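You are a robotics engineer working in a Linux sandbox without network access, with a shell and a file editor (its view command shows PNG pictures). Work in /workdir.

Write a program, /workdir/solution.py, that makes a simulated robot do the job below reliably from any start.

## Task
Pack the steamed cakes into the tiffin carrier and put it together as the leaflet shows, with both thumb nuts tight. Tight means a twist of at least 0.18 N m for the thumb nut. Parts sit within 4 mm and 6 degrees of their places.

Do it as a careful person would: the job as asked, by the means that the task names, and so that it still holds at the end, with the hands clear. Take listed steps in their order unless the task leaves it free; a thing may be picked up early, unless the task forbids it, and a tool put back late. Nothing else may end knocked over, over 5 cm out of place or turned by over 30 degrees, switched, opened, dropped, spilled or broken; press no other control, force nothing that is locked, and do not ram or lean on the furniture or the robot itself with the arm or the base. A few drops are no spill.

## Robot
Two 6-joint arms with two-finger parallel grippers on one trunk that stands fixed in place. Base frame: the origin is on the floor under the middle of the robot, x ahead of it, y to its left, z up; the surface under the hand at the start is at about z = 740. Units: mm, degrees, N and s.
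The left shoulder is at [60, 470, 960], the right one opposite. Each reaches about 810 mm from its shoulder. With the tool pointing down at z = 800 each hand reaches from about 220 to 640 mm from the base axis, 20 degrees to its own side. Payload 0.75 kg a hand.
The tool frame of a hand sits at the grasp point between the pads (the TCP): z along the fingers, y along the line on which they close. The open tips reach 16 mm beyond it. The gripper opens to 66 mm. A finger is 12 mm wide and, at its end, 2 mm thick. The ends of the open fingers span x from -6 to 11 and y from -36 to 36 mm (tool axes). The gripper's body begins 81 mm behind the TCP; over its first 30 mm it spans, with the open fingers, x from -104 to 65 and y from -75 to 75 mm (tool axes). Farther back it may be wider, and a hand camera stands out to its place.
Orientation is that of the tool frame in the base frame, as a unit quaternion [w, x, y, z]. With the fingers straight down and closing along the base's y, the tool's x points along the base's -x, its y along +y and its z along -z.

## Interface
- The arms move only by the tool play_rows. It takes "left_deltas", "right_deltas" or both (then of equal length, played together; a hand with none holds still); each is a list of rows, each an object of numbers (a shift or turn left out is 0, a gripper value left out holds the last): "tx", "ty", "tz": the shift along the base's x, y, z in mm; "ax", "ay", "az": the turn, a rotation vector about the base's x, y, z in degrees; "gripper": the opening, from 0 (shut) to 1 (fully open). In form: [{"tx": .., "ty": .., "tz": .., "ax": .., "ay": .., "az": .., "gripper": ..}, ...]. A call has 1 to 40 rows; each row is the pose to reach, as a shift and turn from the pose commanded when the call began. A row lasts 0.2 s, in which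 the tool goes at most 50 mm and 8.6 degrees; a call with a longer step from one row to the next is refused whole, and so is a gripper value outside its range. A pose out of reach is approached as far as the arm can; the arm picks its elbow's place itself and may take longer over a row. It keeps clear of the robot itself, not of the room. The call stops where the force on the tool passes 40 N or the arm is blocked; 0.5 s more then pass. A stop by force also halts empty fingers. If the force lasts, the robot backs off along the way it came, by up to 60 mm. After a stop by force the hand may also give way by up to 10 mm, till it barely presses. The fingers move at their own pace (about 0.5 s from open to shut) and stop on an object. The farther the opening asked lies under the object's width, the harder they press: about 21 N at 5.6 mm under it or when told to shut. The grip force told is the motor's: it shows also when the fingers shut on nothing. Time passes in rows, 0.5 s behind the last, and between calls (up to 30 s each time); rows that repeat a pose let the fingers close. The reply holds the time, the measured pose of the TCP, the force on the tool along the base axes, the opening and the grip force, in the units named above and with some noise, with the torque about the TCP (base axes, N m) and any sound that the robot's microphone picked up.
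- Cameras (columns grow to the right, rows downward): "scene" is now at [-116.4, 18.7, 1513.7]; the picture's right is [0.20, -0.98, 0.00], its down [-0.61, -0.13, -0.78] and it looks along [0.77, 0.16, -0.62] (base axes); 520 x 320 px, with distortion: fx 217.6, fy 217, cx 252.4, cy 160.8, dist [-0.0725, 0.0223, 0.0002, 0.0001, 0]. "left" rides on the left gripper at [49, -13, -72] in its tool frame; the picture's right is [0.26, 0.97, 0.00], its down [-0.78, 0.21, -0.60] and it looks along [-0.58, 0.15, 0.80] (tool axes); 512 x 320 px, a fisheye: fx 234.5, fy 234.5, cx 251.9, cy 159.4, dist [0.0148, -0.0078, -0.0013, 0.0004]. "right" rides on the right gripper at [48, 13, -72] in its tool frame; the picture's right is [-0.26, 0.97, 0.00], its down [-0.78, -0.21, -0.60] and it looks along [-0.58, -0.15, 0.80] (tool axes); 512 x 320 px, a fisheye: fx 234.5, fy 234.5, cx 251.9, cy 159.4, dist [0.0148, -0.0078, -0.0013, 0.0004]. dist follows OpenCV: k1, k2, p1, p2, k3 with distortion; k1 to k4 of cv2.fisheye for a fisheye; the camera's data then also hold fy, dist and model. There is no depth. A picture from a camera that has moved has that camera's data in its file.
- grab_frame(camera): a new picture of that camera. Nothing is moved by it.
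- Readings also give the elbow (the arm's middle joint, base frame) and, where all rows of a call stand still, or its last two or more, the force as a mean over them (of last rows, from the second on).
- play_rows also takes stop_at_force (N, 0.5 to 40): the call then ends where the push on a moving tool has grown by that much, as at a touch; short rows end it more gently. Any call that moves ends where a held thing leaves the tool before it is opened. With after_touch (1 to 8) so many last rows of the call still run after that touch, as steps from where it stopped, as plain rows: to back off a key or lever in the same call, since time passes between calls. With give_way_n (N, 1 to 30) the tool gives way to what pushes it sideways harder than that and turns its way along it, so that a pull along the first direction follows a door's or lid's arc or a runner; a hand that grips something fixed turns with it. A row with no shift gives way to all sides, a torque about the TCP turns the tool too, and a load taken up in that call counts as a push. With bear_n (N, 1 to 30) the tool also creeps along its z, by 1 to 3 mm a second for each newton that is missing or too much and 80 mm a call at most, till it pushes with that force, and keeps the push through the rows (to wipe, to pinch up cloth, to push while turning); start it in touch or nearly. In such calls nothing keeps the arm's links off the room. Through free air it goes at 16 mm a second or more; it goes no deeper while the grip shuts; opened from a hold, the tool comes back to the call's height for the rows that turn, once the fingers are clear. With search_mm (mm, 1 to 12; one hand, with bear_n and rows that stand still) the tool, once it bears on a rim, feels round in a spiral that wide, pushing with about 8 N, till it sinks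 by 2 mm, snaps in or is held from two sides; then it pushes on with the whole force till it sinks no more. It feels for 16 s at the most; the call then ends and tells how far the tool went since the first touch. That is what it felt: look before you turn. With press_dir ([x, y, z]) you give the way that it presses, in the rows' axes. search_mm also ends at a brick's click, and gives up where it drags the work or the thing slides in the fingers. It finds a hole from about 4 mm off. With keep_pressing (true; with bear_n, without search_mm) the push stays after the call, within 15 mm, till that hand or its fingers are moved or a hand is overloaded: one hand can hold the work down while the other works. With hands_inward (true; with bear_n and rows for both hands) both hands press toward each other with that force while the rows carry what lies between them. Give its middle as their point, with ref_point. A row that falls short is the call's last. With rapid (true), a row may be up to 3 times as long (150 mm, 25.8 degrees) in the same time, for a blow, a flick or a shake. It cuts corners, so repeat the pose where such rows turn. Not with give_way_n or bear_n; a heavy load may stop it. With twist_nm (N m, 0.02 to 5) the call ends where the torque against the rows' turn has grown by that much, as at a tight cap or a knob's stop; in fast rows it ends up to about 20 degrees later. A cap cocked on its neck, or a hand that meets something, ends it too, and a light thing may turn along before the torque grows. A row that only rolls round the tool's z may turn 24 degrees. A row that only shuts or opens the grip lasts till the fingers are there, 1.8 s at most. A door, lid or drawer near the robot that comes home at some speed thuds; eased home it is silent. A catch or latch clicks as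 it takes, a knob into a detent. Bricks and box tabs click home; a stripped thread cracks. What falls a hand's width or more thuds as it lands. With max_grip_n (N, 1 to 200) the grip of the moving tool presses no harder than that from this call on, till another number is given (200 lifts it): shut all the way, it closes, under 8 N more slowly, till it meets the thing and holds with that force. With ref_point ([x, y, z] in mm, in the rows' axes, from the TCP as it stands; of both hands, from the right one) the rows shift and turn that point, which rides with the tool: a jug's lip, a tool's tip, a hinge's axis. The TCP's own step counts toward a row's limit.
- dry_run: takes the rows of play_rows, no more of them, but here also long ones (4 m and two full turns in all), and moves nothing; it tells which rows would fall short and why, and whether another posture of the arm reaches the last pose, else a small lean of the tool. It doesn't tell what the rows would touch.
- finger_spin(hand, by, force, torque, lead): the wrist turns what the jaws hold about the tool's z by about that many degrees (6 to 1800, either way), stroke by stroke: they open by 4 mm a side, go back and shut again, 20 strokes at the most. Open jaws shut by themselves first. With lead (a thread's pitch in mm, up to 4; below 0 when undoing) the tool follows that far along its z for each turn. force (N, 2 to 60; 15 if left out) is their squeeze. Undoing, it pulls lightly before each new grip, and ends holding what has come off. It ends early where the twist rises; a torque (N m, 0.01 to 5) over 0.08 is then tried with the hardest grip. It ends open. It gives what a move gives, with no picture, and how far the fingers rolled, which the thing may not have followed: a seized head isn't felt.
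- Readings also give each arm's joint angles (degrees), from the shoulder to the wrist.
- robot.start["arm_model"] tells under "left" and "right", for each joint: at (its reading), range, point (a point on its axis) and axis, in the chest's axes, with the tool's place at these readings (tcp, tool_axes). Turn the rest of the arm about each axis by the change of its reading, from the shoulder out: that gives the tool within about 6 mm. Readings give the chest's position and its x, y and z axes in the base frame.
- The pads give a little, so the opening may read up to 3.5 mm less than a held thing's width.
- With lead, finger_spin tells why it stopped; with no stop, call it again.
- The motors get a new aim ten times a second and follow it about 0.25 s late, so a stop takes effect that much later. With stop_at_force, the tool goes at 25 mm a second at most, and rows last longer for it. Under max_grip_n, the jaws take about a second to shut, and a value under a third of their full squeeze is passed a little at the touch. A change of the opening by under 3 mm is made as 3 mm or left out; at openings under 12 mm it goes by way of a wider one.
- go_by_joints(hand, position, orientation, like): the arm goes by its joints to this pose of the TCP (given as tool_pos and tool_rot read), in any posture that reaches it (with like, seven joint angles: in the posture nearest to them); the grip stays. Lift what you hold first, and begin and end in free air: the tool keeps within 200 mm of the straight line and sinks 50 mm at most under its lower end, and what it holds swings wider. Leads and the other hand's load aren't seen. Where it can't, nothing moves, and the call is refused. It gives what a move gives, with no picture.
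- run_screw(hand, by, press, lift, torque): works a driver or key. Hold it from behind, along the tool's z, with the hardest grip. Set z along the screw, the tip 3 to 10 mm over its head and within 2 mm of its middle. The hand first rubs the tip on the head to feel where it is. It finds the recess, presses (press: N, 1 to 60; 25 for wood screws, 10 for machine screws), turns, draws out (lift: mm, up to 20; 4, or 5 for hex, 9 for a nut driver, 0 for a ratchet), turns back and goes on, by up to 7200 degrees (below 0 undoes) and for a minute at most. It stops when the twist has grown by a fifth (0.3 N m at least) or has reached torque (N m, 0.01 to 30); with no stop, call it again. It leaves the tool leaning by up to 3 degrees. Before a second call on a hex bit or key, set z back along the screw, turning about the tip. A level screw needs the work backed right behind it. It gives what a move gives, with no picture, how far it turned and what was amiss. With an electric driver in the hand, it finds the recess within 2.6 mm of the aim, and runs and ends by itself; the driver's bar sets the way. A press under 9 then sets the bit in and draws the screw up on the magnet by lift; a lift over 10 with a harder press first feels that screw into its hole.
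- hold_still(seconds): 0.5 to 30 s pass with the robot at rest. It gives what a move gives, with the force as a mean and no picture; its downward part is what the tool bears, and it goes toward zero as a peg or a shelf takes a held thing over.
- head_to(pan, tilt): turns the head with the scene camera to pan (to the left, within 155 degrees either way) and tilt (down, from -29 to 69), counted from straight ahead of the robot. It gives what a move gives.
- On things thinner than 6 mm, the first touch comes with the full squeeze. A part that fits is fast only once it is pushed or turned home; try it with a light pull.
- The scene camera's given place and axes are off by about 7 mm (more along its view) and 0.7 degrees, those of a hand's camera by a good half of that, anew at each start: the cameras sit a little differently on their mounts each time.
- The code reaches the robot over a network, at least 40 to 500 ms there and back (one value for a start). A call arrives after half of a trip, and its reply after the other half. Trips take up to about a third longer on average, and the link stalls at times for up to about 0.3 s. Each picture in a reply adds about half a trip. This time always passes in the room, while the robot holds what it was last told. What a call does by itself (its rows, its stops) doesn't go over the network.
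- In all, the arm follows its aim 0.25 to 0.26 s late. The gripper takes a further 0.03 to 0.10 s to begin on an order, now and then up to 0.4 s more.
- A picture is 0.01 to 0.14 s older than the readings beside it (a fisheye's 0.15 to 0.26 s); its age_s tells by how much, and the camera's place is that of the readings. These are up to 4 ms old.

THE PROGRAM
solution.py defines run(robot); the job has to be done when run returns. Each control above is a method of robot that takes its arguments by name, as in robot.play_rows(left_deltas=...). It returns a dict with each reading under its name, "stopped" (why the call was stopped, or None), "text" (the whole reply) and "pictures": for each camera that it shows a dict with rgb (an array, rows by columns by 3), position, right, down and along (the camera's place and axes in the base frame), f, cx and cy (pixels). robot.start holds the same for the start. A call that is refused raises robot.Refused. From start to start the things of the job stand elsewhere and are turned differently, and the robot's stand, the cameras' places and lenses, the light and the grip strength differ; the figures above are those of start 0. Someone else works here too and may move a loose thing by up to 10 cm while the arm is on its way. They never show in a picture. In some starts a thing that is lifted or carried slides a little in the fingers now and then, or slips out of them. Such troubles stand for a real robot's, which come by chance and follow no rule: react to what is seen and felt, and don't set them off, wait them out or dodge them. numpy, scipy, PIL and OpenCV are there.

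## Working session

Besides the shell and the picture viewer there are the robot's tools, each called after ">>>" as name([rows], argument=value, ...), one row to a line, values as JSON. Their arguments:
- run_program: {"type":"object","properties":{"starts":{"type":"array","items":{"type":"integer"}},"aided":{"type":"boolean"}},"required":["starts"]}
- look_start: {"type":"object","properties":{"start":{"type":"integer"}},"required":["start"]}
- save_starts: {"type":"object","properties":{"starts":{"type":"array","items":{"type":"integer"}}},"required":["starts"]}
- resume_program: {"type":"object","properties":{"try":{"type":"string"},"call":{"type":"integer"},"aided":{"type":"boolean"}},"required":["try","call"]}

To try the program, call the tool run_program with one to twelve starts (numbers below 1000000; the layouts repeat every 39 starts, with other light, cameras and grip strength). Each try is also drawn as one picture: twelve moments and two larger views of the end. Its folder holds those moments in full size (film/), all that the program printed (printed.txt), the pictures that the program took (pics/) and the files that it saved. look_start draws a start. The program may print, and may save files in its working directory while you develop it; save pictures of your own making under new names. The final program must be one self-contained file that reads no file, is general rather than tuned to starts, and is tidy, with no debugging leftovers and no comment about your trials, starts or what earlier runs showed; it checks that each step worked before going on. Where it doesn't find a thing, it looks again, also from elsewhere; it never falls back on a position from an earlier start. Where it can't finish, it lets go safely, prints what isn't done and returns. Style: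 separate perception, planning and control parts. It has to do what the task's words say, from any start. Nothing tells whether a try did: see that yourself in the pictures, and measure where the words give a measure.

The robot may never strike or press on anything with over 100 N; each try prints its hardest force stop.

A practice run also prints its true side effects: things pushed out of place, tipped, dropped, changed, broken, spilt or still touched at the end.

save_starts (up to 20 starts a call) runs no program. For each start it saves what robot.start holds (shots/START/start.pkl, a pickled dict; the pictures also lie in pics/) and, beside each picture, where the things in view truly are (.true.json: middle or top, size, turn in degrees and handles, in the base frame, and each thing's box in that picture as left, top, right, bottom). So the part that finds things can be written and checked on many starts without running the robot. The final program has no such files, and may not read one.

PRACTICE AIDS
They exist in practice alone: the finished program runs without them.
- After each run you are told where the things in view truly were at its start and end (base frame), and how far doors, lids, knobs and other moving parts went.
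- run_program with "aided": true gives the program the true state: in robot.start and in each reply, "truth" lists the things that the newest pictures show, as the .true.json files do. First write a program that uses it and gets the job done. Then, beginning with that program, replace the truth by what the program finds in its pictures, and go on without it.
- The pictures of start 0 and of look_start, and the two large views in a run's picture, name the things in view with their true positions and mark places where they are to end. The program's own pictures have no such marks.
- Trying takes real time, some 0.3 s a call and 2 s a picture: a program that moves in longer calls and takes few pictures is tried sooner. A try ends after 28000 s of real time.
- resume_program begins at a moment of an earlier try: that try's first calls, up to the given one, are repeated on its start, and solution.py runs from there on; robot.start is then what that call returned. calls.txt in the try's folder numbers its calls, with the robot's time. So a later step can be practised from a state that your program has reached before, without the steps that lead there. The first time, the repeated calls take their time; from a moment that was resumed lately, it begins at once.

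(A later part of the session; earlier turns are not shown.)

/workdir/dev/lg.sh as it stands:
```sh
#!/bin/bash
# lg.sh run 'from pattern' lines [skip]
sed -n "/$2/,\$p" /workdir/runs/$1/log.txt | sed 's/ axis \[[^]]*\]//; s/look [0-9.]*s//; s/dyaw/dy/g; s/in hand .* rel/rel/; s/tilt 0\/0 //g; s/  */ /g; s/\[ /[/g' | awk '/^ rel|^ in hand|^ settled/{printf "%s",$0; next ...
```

```bash
cd /workdir/dev; W=250 ./lg.sh 025_start135 'put the cover' 75
```

```text
== put the cover on [346] t=701
 PLAN cover [399.6 -115.6 749. ] yaw -128.8 tilt 0.0 left pick -> seat [540.4 317.9 915. ] yaw 86.6 tilt 0.0 cost 8.1 lean 36>36 (0.2s)
 [349] t=715 cover 340 0.63 true[4 -6 0] dy 36;  settled [-0.6 -1.5 0.4 0.1 0.1 -0. ]
 TAKE cover True gap 20.6
 [353] t=721 cover 330 0.61 true[4 -7 0] dy 39;  in hand [-5.1 0.1 21.7] gap 20.6
 PLAN cover [398.8 -116.9 774.3] yaw -124.8 tilt 0.2 left held -> seat [540.4 317.8 915. ] yaw -93.4 tilt 0.0 cost 2.5 lean 36>36 (0.0s)
 -- fit [353]
 [355] t=727 frame 2 1.00 true[16 -10 0] dy -1; cover 327 0.63 true[16 -10 0] dy 39;  rel [-0.9 0.3 201.6] yaw -0.2 tilt 0.4 F [6.1, -2.4, -0.3]
 [357] t=729 frame 0 0.00 true[16 -10 0] dy -1; cover 324 0.65 true[16 -10 -1] dy 39;  rel [-1.2 -0.9 196.3] yaw 0.5 tilt 0.2 F [0.6, 0.1, 0.4] settled [-0. 0. -0. 0.1 0.2 0. ]
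 [361] t=734 frame 32 0.62 true[16 -11 0] dy -2; cover 312 0.68 true[16 -10 0] dy 40;  rel [-0.2 -2. 177.1] yaw 0.2 tilt 0.2 F [1.7, -0.5, 0.3]
 [363] t=737 frame 68 0.76 true[16 -10 0] dy -1; cover 293 0.72 true[16 -10 0] dy 39;  rel [0.9 0.1 166. ] yaw -0.7 tilt 0.1 F [3.4, -1.3, -0.4]
 THREADED settled [0.8 -0.5 0.2 -0. -0. 0.2]
 [366] t=741 frame 25 0.84 true[16 -10 0] dy -1; cover 219 0.86 true[15 -9 -1] tilt 1/0 dy 40; 
 SITS cover off [0.2 -0.5 -0.7] tilt 1.3 true[15 -9 -1] tilt 1/0 dy 40
== put the handle on [366] t=741
 PLAN handle [446. 77.5 749. ] yaw -91.5 tilt 0.0 left pick -> seat [539.7 317.6 919. ] yaw 86.8 tilt 0.0 cost 2.1 lean 22>22 (0.1s)
 [369] t=754 handle 333 0.80 true[9 -7 0] dy -2;  settled [0.5 0.5 -0.4 -0.1 0.2 -0. ]
 TAKE handle True gap 17.0
 [373] t=760 handle 194 0.68 true[9 -7 0] tilt 1/1 dy -2;  in hand [-14.8 1. 54.8] gap 17.0
 PLAN handle [444.8 78.8 776.9] yaw -91.6 tilt 1.3 left held -> seat [539.6 317.6 919. ] yaw -93.2 tilt 0.0 cost 0.5 lean 22>22 (0.0s)
 -- fit [373]
 [375] t=765 frame 91 0.88 true[16 -10 0] dy -1; handle 189 0.69 true[16 -10 0] dy -1;  rel [-1.4 0.1 203.4] yaw 0.1 tilt 0.1 F [4.6, -1.1, 0.6]
 [377] t=767 frame 110 0.85 true[16 -10 0] dy -1; handle 189 0.60 true[16 -10 1] dy -1;  rel [-1.5 -0.5 194.9] yaw 0.1 tilt 0.1 F [-4.7, 0.5, -2.8] settled [0.2 -0.3 -0.7 0.1 0.2 0.1]
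 [381] t=773 frame 112 0.89 true[16 -10 0] dy -1; handle 185 0.61 true[16 -10 1] tilt 0/1 dy -1;  rel [-0.2 0.3 180.4] yaw 0.2 tilt 0.3 F [-1.2, -0.3, -0.6]
 [383] t=776 frame 129 0.88 true[16 -10 0] dy -1; handle 179 0.58 true[16 -9 1] dy -1;  rel [-0.2 0.4 170.9] yaw 0.1 tilt 0.3 F [3.7, 0.6, 0.3]
 THREADED settled [0.1 -0.9 0.5 0.1 -0.1 0. ]
 [386] t=780 frame 157 0.88 true[16 -10 0] dy -1; handle 326 0.68 true[16 -10 1] tilt 1/0 dy -1; 
 SITS handle off [0.2 0.8 0.6] tilt 0.7 true[16 -10 1] tilt 1/0 dy -1
== screw a thumb nut on [386] t=780
 PLAN nut [341.5 129.5 747.8] yaw 169.6 tilt 51.5 left pick -> park [380.1 288.7 749. ] yaw -60.0 tilt 0.0 cost 11.8 lean 25>27 (10.0s)
 [388] t=796 nut 71 0.63 true[9 -5 1] tilt 52/45;  settled [0.1 0.2 1.6 -0.1 0.2 -0. ]
 TAKE nut True gap 23.2
 [392] t=803 nut 51 0.82 true[11 -6 0] tilt 55/44;  in hand [-3.3 -0.6 24.8] gap 23.2
 PLAN nut [343.2 129.6 774.5] yaw 0.4 tilt 54.6 left held -> park [380.2 288.7 749. ] yaw -60.0 tilt 0.0 cost 6.6 lean 27>28 (5.7s)
 [394] t=814 nut 53 0.96 true[15 -7 0] tilt 0/10; BAD [('green pan', 55, 0.4)] in hand [-3.8 -0.5 25.3] gap 23.2 settled [0.2 -0.2 -0.2 -0.1 -0.1 -0. ]
 [399] t=821 nut 69 1.00 true[15 -6 0] tilt 0/0; BAD [('green pan', 83, 0.33)]
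 PLAN nut [378.9 290.2 749. ] yaw -59.9 tilt 0.0 left pick -> seat [543.5 393. 923. ] yaw 96.9 tilt 0.0 cost 6.3 lean 0>0 (0.3s)
 [401] t=825 nut 85 0.99 true[14 -6 0] tilt 0/0;  settled [-0.3 -0.5 -0.5 0.1 0.2 -0.1]
 TAKE nut True gap 24.5
 [406] t=833 nut 61 1.00 true[14 -7 0] tilt 0/0; BAD [('nut', 25, 0.44)] in hand [0.2 0.3 21.1] gap 24.5
 PLAN nut [375.2 290.2 779. ] yaw -30.0 tilt 0.5 left held -> seat [543.2 393. 923. ] yaw 86.7 tilt 0.0 cost 3.9 lean 0>1 (0.0s)
 -- fit [406]
 [408] t=840 frame 226 0.41 true[15 -10 0] dy -2; nut 61 0.69 true[17 -10 1] tilt 0/1;  rel [-76.3 -2.8 207.1] yaw -180.0 tilt 0.2 F [2.3, -0.9, 0.3]
 [410] t=842 frame 219 0.43 true[16 -10 0] dy -2; nut 61 0.72 true[18 -10 0] tilt 0/1;  rel [-76.5 -0.7 192.6] yaw -179.9 tilt 0.3 F [0.9, 0.2, -1.5] settled [-0.6 0.5 0.6 0.2 0.3 0.1]
 [412] t=845 frame 215 0.43 true[16 -10 0] dy -2; nut 61 0.72 true[18 -11 1] tilt 0/1;  rel [-77.8 0.4 187.1] yaw -179.9 tilt 0.5 F [2.3, 0.3, 6.2]
 [414] t=847 frame 228 0.45 true[15 -10 0] dy -1; nut 61 0.67 true[17 -11 1] tilt 1/1;  rel [-79.8 0.1 193.1] yaw 179.9 tilt 0.5 F [0.5, 0.3, -1.3] settled [-0. -0.9 -0.8 -0.2 0.2 0.3]
 [418] t=852 frame 184 0.60 true[23 -12 0] dy 3; nut 61 0.67 true[18 -10 1] tilt 1/1;  rel [-79. 0.7 187.1] yaw 175.4 tilt 0.5 F [4.7, 0.1, 6.8]
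 [420] t=854 frame 218 0.52 true[23 -12 0] dy 3; nut 60 0.65 true[17 -11 1] tilt 1/1;  rel [-80. 1.3 194.4] yaw 175.2 tilt 0.6 F [2.2, -0.8, -0.5] settled [0.3 -0. -0. 0.1 -0.1 0.2]
 [424] t=860 frame 228 0.55 true[23 -13 0] dy 4; nut 61 0.69 true[18 -11 1] tilt 0/1;  rel [-77. 2.1 187.2] yaw 180.0 tilt 0.4 F [-4.9, 0.2, 1.6]
 [426] t=862 frame 240 0.57 true[23 -13 0] dy 4; nut 60 0.70 true[18 -11 0] tilt 0/1;  rel [-77.5 3. 195.8] yaw 179.9 tilt 0.4 F [2.3, -0.3, -1.0] settled [-0.1 0.7 0.7 0.2 -0.1 -0.1]
 [430] t=868 frame 223 0.57 true[23 -13 0] dy 4; nut 61 0.70 true[18 -11 1] tilt 1/1;  rel [-76.9 1.7 187.1] yaw 180.0 tilt 0.5 F [3.6, 0.2, 6.0]
 [432] t=869 frame 231 0.55 true[23 -13 0] dy 4; nut 60 0.73 true[18 -11 0] tilt 1/0;  rel [-78.1 0.8 193.8] yaw 179.9 tilt 0.5 F [-0.5, -0.2, -2.6] settled [0.4 -0.7 -0.1 -0. 0.1 0.2]
 [436] t=874 frame 235 0.57 true[24 -13 0] dy 4; nut 61 0.64 true[17 -10 1] tilt 0/1;  rel [-76.7 2.9 187.1] yaw -179.9 tilt 0.5 F [6.4, -1.6, 7.2]
 [438] t=876 frame 251 0.59 true[24 -13 0] dy 4; nut 59 0.71 true[18 -10 1] tilt 1/1;  rel [-76.7 3.1 194.4] yaw -179.9 tilt 0.6 F [3.4, -0.5, -0.2] settled [-0.4 0. 0.7 0.1 -0. 0.2]
 [442] t=882 frame 228 0.55 true[24 -13 0] dy 4; nut 61 0.69 true[18 -11 1] tilt 0/1;  rel [-75.5 1.5 187.1] yaw -179.9 tilt 0.3 F [1.5, -0.2, 5.5]
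 [444] t=884 frame 243 0.56 true[24 -13 0] dy 4; nut 59 0.73 true[17 -11 1] tilt 0/1;  rel [-76.5 0.9 194.4] yaw -179.9 tilt 0.3 F [2.2, -0.4, -0.7] settled [1.5 0.8 0.4 0. -0.2 0.1]
 [448] t=889 frame 243 0.58 true[24 -13 0] dy 4; nut 60 0.72 true[18 -11 1] tilt 1/1;  rel [-77.6 0.8 187.2] yaw -179.9 tilt 0.5 F [-0.6, -0.1, 4.2]
 [450] t=891 frame 249 0.53 true[24 -13 0] dy 4; nut 60 0.75 true[18 -10 1] tilt 0/1;  rel [-79.2 0.7 194.4] yaw -179.9 tilt 0.5 F [0.6, 0.0, -2.2] settled [0.2 0.1 1.6 -0.1 0.1 0.1]
 [453] t=895 frame 216 0.56 true[24 -13 0] dy 4; nut 61 0.74 true[18 -11 1] tilt 1/1;  rel [-76.6 -0.6 187.1] yaw -179.9 tilt 0.6 F [4.4, -1.1, 6.4]
 [455] t=897 frame 247 0.59 true[24 -14 0] dy 4; nut 61 0.74 true[18 -11 1] tilt 0/1;  rel [-78.1 -1.3 192. ] yaw -179.9 tilt 0.3 F [2.7, -0.3, -1.6] settled [-0. 0.5 -1.1 0.2 -0.3 0.1]
 [457] t=900 frame 242 0.51 true[24 -14 0] dy 4; nut 59 0.63 true[18 -11 1] tilt 0/1;  rel [-78.8 -1.3 182.5] yaw 179.8 tilt 0.0 F [-2.7, 0.9, -1.8]
 THREADED settled [-0.1 -1.2 1. 0. 0. 0. ]
 -- __enter__ [459]
 [462] t=911 frame 788 0.46 true[24 -12 0] dy 4; nut 92 0.99 true[18 -12 1] tilt 0/0; 
 nut [-0.3 -0.1 6.2] in tool [2.3 -0.6 47. ] frame [547.8 315.7 749. ] yaw -88.0 tilt 0.0
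 [464] t=914 frame 831 0.50 true[23 -12 0] dy 4; nut 105 0.82 true[18 -12 1] tilt 0/0; 
 nut [-0.4 0.1 6.6] in tool [0.7 -0.1 4.7] frame [547.4 315.8 749. ] yaw -88.2 tilt 0.0 settled [0.1 -0.7 -1.7 -0.2 0. -0.1]
 [486] t=948 frame 745 0.45 true[22 -12 0] dy 4; nut 96 0.88 true[18 -11 1] tilt 0/0; 
 nut [-0.6 0.2 5.2] in tool [-1.3 -1.3 6.1] frame [546. 316.5 749. ] yaw -88.3 tilt 0.0
 [507] t=979 frame 741 0.45 true[22 -12 0] dy 3; nut 98 0.82 true[17 -11 1] tilt 0/0; 
 nut [-0.6 -0.1 4.1] in tool [-1.3 -0.6 8.1] frame [546. 317. 749.] yaw -88.7 tilt 0.0
 [528] t=1010 frame 741 0.46 true[22 -11 0] dy 3; nut 99 0.87 true[18 -11 0] tilt 0/0; 
 nut [-0.6 -0.2 2.8] in tool [-1. -0.8 9.5] frame [545.5 317.6 749. ] yaw -88.8 tilt 0.0
 [543] stopped: stopped in row 4 (left hand): the torque grew by the amount asked; the commanded pose is now the measured one
 STROKE 89 stop True aside False twist 0.12 q6 -121.1 [(932.0, -109.0)]
```

```bash
cd /workdir/dev; grep -n "FOUND cover" ../runs/025_start135/log.txt; grep -n "cover" ../runs/025_start135/log.txt | head -5 | cut -c1-200; cat om.py; ls ../runs/025_start135/o00[01]*.jpg; python3 om.py 025:135 2 0.6 0 4 6 9 349 355
```

```text
6:     FOUND cover [ 399.1 -112.4  749. ] yaw -127.0 tilt 0.0 true[ 3 -3  0] tilt 0/0 dyaw 37
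6:     FOUND cover [ 399.1 -112.4  749. ] yaw -127.0 tilt 0.0 true[ 3 -3  0] tilt 0/0 dyaw 37
307:  [322] t=653 look 0.2s pink cake 60 0.40 true[-1 -5 -4] tilt 1/17; BAD [('cover', 58, 0.43)]
332:== put the cover on [346] t=701
333:  PLAN cover [ 399.6 -115.6  749. ] yaw -128.8 tilt 0.0 left pick -> seat [540.4 317.9 915. ] yaw 86.6 tilt 0.0 cost 8.1 lean 36>36 (0.2s)
334:  [349] t=715 look 0.2s cover 340 0.63 true[ 4 -6  0] tilt 0/0 dyaw 36; 
import sys,cv2,numpy as np,glob
# om.py run_start cols scale numbers... : overlays (o) or raw pictures (p prefix); crop with CROP=x0,y0,x1,y1
import os
r,_,st=sys.argv[1].partition(':')
d=glob.glob(f'/workdir/runs/{int(r):03d}_start{st or "*"}')[0]; cols=int(sys.argv[2]); s=float(sys.argv[3]); ims=[]
crop=[int(v) for v in os.environ.get('CROP','0,0,512,320').split(',')]
for n in sys.argv[4:]:
    if n[0]=='p':
        import pickle; L=globals().get('L') or pickle.load(open(d+'/log.pkl','rb'))['log']; im=cv2.imdecode(L[int(n[1:])-1-int(os.environ.get('OFF',0))][2]['jpg'],1)[...,::-1].copy()
    else: im=cv2.imread(f'{d}/o{int(n):04d}.jpg')
    k=im.shape[0]//320; im=im[k*crop[1]:k*crop[3],k*crop[0]:k*crop[2]]
    im=cv2.resize(im,(int((crop[2]-crop[0])*s),int((crop[3]-crop[1])*s)),interpolation=cv2.INTER_AREA if k>s else cv2.INTER_CUBIC)
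    cv2.putText(im,n,(5,18),0,0.6,(0,0,255),2); ims.append(im)
while len(ims)%cols: ims.append(np.zeros_like(ims[0]))
cv2.imwrite('/workdir/v/a.png',np.vstack([np.hstack(ims[i:i+cols]) for i in range(0,len(ims),cols)]))
../runs/025_start135/o0000.jpg
../runs/025_start135/o0002.jpg
../runs/025_start135/o0004.jpg
../runs/025_start135/o0006.jpg
../runs/025_start135/o0008.jpg
../runs/025_start135/o0010.jpg
../runs/025_start135/o0012.jpg
../runs/025_start135/o0014.jpg
../runs/025_start135/o0017.jpg[ WARN:0@0.027] global loadsave.cpp:275 findDecoder imread_('/workdir/runs/025_start135/o0009.jpg'): can't open/read file: check file path/integrity
Traceback (most recent call last):
  File "/workdir/dev/om.py", line 11, in <module>
    k=im.shape[0]//320; im=im[k*crop[1]:k*crop[3],k*crop[0]:k*crop[2]]
      ^^^^^^^^
AttributeError: 'NoneType' object has no attribute 'shape'
```

View /workdir/v/a.png

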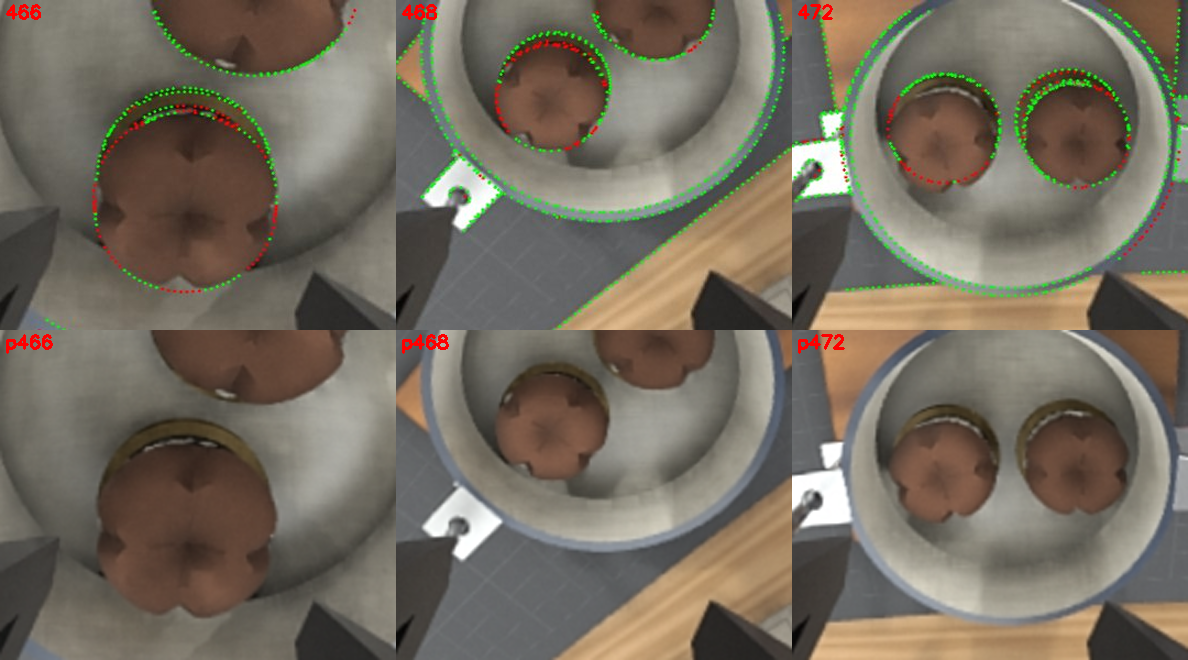

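```bash
cd /workdir/dev; head -8 ../runs/025_start135/log.txt | cut -c1-150; python3 om.py 025:135 2 1.2 0 349 355 366
```

```text
== find the things [0] t=0
  [0] t=0 look 1.3s 
     FOUND green cake [370.1 442.5 749. ] yaw 0.0 tilt 0.0 true[ 0 -8  0] tilt 0/0
  [0] t=0 look 2.0s 
     FOUND frame [551.1  82.3 749. ] yaw -89.5 tilt 0.0 true[ 1 -3  0] tilt 0/0 dyaw 1
     FOUND cover [ 399.1 -112.4  749. ] yaw -127.0 tilt 0.0 true[ 3 -3  0] tilt 0/0 dyaw 37
     FOUND brown cake [ 605.7 -282.5  749. ] yaw 0.0 tilt 0.0 true[ 6 -3  0] tilt 0/0
     FOUND green cake [ 476.3 -299.6  749. ] yaw 0.0 tilt 0.0 true[ 4 -4  0] tilt 0/0
```

View /workdir/v/a.png

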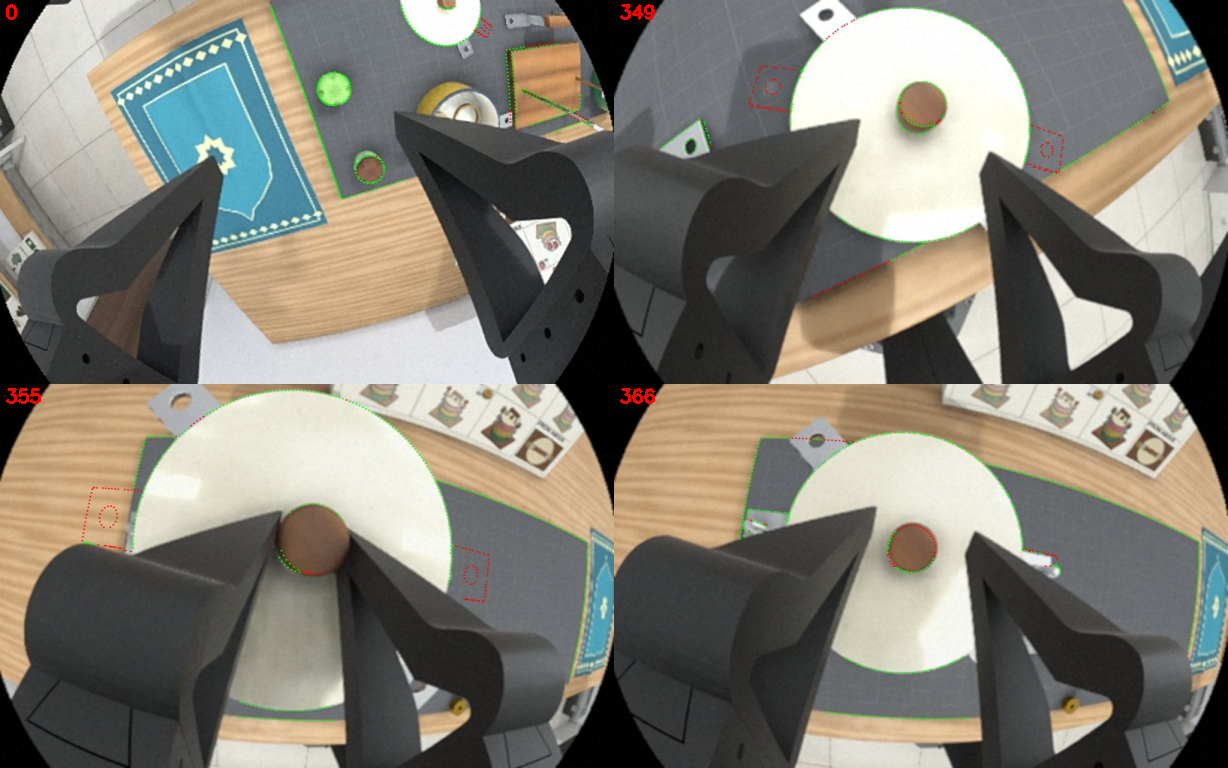

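```bash
cd /workdir/dev; cat > thr.sh <<'E'
#!/bin/bash
# thr.sh run 'from' lines
W=400 /workdir/dev/lg.sh $1 "$2" $3 $4 | sed "s/BAD \[[^]]*\]//; s/t=[0-9]* //; s/F \[\([^]]*\)\]/F\1/; s/,//g" | cut -c1-200
E
chmod +x thr.sh; ./thr.sh 025_start118 'put the yellow pan' 52
```

```text
== put the yellow pan on the frame [168] t=405
 PLAN yellow pan [620.7 -34.6 749. ] yaw -90.0 tilt 0.0 right pick -> park [601. 14.3 749. ] yaw 60.0 tilt 0.0 cost 23.0 lean 42>42 (0.4s)
 [171] yellow pan 549 1.00 true[-5 -2 0] dy -0;  settled [0.4 0.1 0.2 -0.1 -0. -0.2]
 TAKE yellow pan True gap 5.5
 [175] yellow pan 538 0.89 true[-4 -2 1] tilt 4/4 dy -0;  in hand [-23.3 60.6 34.9] gap 4.2
 PLAN yellow pan [617.8 -31.6 773. ] yaw -86.3 tilt 3.8 right held -> park [600.9 -5.9 749. ] yaw -105.0 tilt 0.0 cost 37.1 lean 41>38 (0.1s)
 [177] yellow pan 541 0.88 true[-4 -1 0] dy 0;  in hand [-22.9 60.8 34.8] gap 4.2 settled [0.5 0.4 1.4 -0. -0.2 -0.1]
 [182] yellow pan 538 0.87 true[-4 -1 0] dy 0; 
 PLAN yellow pan [602.4 -5.6 749. ] yaw -104.7 tilt 0.0 left pick -> seat [482.7 229.5 815. ] yaw 90.2 tilt 0.0 cost 17.1 lean 43>43 (0.4s)
 [186] yellow pan inf 1.00 true[-5 -1 0] dy 0; 
 FOUND yellow pan [614.4 54.1 749. ] yaw -104.6 tilt 0.0 true[-5 -1 0] dy 0
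 TAKE yellow pan False gap 29.9
 PLAN yellow pan [614.4 54.1 749. ] yaw -104.6 tilt 0.0 left pick -> park [650.6 364.6 749. ] yaw 75.0 tilt 0.0 cost 14.2 lean 25>25 (0.3s)
 [188] yellow pan 791 0.91 true[-5 -1 0] dy 0;  settled [1. 1. 0. 0.1 -0.1 -0.1]
 TAKE yellow pan True gap 4.0
 [192] yellow pan 473 0.83 true[-4 -2 1] tilt 1/1 dy 0;  in hand [14.1 61.6 37. ] gap 4.0
 PLAN yellow pan [614.1 52.5 772.7] yaw -106.8 tilt 1.3 left held -> seat [482.5 229.3 815. ] yaw -89.9 tilt 0.0 cost 2.6 lean 25>25 (0.0s)
 -- fit [192]
 [194] frame 309 0.70 true[-5 -2 0] dy 0; yellow pan 471 0.78 true[-5 -2 0] dy -0;  rel [0.6 -2.2 200.1] yaw -0.4 tilt 0.2 F-5.1 3.9 -4.1
 [196] frame 358 0.78 true[-4 -2 0] dy 0; yellow pan 472 0.78 true[-5 -2 0] tilt 0/1 dy -0;  rel [1.8 -0.5 151.2] yaw -0.3 tilt 0.4 F0.8 -1.8 -0.1 settled [-0.7 -0. 0.6 -0. 0.3 -0.1]
 [199] frame 379 0.74 true[-4 -2 0] dy 0; yellow pan 471 0.79 true[-5 -1 1] dy 0;  rel [0.4 0.9 133.2] yaw -0.0 tilt 0.3 F2.1 -1.6 0.4
 [201] frame 444 0.71 true[-4 -2 0] dy 0; yellow pan 461 0.75 true[-4 -1 0] tilt 4/4 dy -0;  rel [-1.6 3.2 122.4] yaw -0.3 tilt 4.0 F-0.1 -1.0 0.6
 [203] frame 484 0.71 true[-4 -2 0] dy 0; yellow pan 407 0.69 true[-5 -1 1] tilt 3/3 dy -0;  rel [-1. 1.2 121.7] yaw -0.3 tilt 2.8 F-3.2 1.4 2.7
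 [205] frame 483 0.71 true[-4 -2 0] dy 0; yellow pan 401 0.73 true[-6 -1 1] tilt 3/3 dy 0;  rel [-1. -1.6 130. ] yaw -0.3 tilt 2.9 F0.9 -1.2 -3.2 settled [0.1 -0.8 -0.5 -0.2 -0.2 -0.1]
 [209] frame 423 0.72 true[-5 -1 0] dy 0; yellow pan 406 0.74 true[-5 -2 1] tilt 2/2 dy 0;  rel [0.7 2.5 125.7] yaw 0.0 tilt 2.0 F-2.2 1.6 4.8
 [211] frame 458 0.69 true[-4 -1 0] dy 0; yellow pan 344 0.69 true[-5 -2 1] tilt 3/3 dy -0;  rel [-1.4 0.8 122.2] yaw -0.4 tilt 2.8 F-4.3 0.9 2.3
 [213] frame 469 0.72 true[-4 -1 0] dy 0; yellow pan 343 0.70 true[-5 -1 2] tilt 3/3 dy 0;  rel [-3. -1.4 129.8] yaw -0.3 tilt 2.9 F-1.7 1.1 -5.2 settled [0.4 -0.3 0.5 -0.1 -0.2 -0.1]
 [217] frame 390 0.71 true[-4 -1 0] dy 0; yellow pan 399 0.72 true[-5 -2 1] tilt 3/3 dy 1;  rel [2.8 1.9 122.2] yaw 0.2 tilt 3.3 F-2.7 0.6 -0.7
 [219] frame 459 0.69 true[-4 -1 0] dy 0; yellow pan 432 0.58 true[-5 -2 1] tilt 3/5 dy 0;  rel [2.9 0.5 117.2] yaw -0.1 tilt 3.2 F-0.9 0.0 -2.2
 [221] frame 427 0.74 true[-4 -1 0] dy 0; yellow pan 431 0.62 true[-5 -2 1] tilt 3/5 dy 1;  rel [2.9 -0.7 127.4] yaw -0.2 tilt 3.3 F-1.2 -0.3 -4.8 settled [0.2 -0.3 1.9 -0. -0.1 0.1]
 [225] frame 494 0.71 true[-4 -1 0] dy 0; yellow pan 461 0.74 true[-5 -2 1] tilt 4/4 dy 0;  rel [-1.2 4.1 126.3] yaw 0.2 tilt 3.8 F-1.4 0.3 3.8
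 [227] frame 512 0.69 true[-4 -1 0] dy 0; yellow pan 419 0.71 true[-5 -2 1] tilt 2/2 dy 0;  rel [-1.2 1.6 122.8] yaw -0.1 tilt 2.2 F-1.5 0.0 3.4
PRINT Trying again: the yellow pan does not go down the rods.
 PLAN yellow pan [485.3 230.6 871.9] yaw -89.7 tilt 2.1 left held -> park [650.3 364.2 749. ] yaw -105.0 tilt 0.0 cost 7.8 lean 26>28 (0.2s)
 [231] yellow pan 426 0.80 true[-5 0 1] tilt 3/3 dy 1;  in hand [12. 63. 33.5] gap 3.7 settled [0.3 -0.4 0.3 -0.2 -0.1 0.1]
 [236] yellow pan 820 0.91 true[-4 0 0] dy 0; 
 PLAN yellow pan [652. 365. 749.] yaw -105.0 tilt 0.0 left pick -> seat [483.8 229.8 815. ] yaw 90.2 tilt 0.0 cost 3.1 lean 30>30 (0.1s)
 [238] yellow pan 679 0.89 true[-4 0 0] dy 0;  settled [0.6 -1.5 0.8 -0.3 0.1 -0. ]
 TAKE yellow pan True gap 3.1
 [243] yellow pan 671 0.88 true[-5 -1 0] tilt 1/1 dy 0;  in hand [-19.2 61.2 37. ] gap 3.1
 PLAN yellow pan [650.4 365.9 774.3] yaw -103.5 tilt 1.0 left held -> seat [483.7 229.9 815. ] yaw -89.8 tilt 0.0 cost 1.7 lean 29>30 (0.0s)
 -- fit [243]
 [245] frame 132 0.94 true[-4 -1 0] dy 0; yellow pan 668 0.86 true[-4 -2 1] tilt 0/1 dy 1;  rel [-1.3 1.1 203.1] yaw 0.4 tilt 0.4 F-2.8 2.2 -2.0
 [247] frame 144 0.93 true[-5 -1 0] dy 0; yellow pan 670 0.86 true[-5 -2 1] dy 0;  rel [0.2 0.5 148.6] yaw 0.1 tilt 0.0 F0.3 -0.9 -1.1 settled [-0.2 -0.6 1. -0.2 -0.1 0.1]
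 [250] frame 154 0.90 true[-5 -1 0] dy 0; yellow pan 658 0.86 true[-5 -2 1] dy 0;  rel [-0.9 0.2 132.7] yaw 0.1 tilt 0.1 F-0.6 -0.1 -2.1
 [252] frame 212 0.80 true[-5 -1 0] dy 0; yellow pan 668 0.84 true[-5 -2 0] tilt 3/3 dy 0;  rel [1.9 2.6 121.9] yaw 0.1 tilt 2.8 F-1.0 0.3 1.5
 [254] frame 176 0.79 true[-5 -1 0] dy 0; yellow pan 677 0.86 true[-5 -1 0] tilt 2/2 dy 0;  rel [1.5 1.4 121.7] yaw 0.2 tilt 2.4 F-3.9 1.5 0.5
 [256] frame 130 0.82 true[-5 -1 0] dy 0; yellow pan 658 0.86 true[-5 -2 0] tilt 2/3 dy 1;  rel [-0.8 -2. 128.9] yaw -0.5 tilt 2.4 F1.8 -0.9 -3.6 settled [0.8 0. -0.5 -0.2 0.1 0.1]
 [259] frame 187 0.83 true[-5 -1 0] dy 0; yellow pan 660 0.86 true[-5 -2 0] tilt 2/2 dy 0;  rel [1.6 2.3 122.2] yaw 0.2 tilt 2.3 F-0.2 -0.4 0.0
 [261] frame 175 0.86 true[-5 -1 0] dy 0; yellow pan 668 0.86 true[-5 -2 0] tilt 2/2 dy 0;  rel [2.5 1.5 122.3] yaw 0.1 tilt 1.9 F-1.1 0.2 1.3
 [263] frame 138 0.79 true[-5 -1 0] dy 0; yellow pan 655 0.85 true[-5 -1 0] tilt 1/2 dy 1;  rel [0.8 -0.3 130.4] yaw -0.4 tilt 1.3 F1.3 -1.3 -2.8 settled [0.9 -0.2 0.1 0. -0.1 0.1]
 [267] frame 189 0.85 true[-5 -1 0] dy 0; yellow pan 647 0.87 true[-6 -1 1] dy 0;  rel [0.3 0.4 118.6] yaw -0.1 tilt 0.0 F1.5 -0.8 -2.1
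```

```bash
cd /workdir; ls; ls dev src old; wc -l src/*.py
```

```text
dev
old
pics
runs
shots
solution.py
src
start0
v
dev:
ba.py
base.py
colours.json
colours_new.json
debug.py
e1.py
e2.py
fake.py
fitfinger.py
fitfinger2.py
full.py
jr.py
kin.py
lay.py
learncol.py
lg.sh
lib.py
map.py
mk.sh
mont.py
o0000.jpg
om.py
poses005.pkl
replay.py
rp.py
rs.sh
sag.py
sag2.py
sag3.py
shapes0.py
t1.py
t10.py
t11.py
t12.py
t13.py
t14.py
t15.py
t16.py
t17.py
t2.py
t3.py
t4.py
t5.py
t6.py
t7.py
t8.py
t9.py
thr.sh
tq.py
tr.py
two.sh
up.py
x1.py
x2.py
x3.py
x4.py
x5.py

old:
a_geom.py
b_solids.py
d_view.py
lib.py
shapes0.py
src_v2
src_v3
src_v4
src_v5
src_v6
src_v7
src_v8

src:
a_geom.py
b_solids.py
c_shapes.py
d_view.py
e_belief.py
f_scene.py
g_plan.py
h_control.py
i_skills.py
   173 src/a_geom.py
   120 src/b_solids.py
    81 src/c_shapes.py
   220 src/d_view.py
   233 src/e_belief.py
   338 src/f_scene.py
   460 src/g_plan.py
   145 src/h_control.py
   553 src/i_skills.py
  2323 total
```

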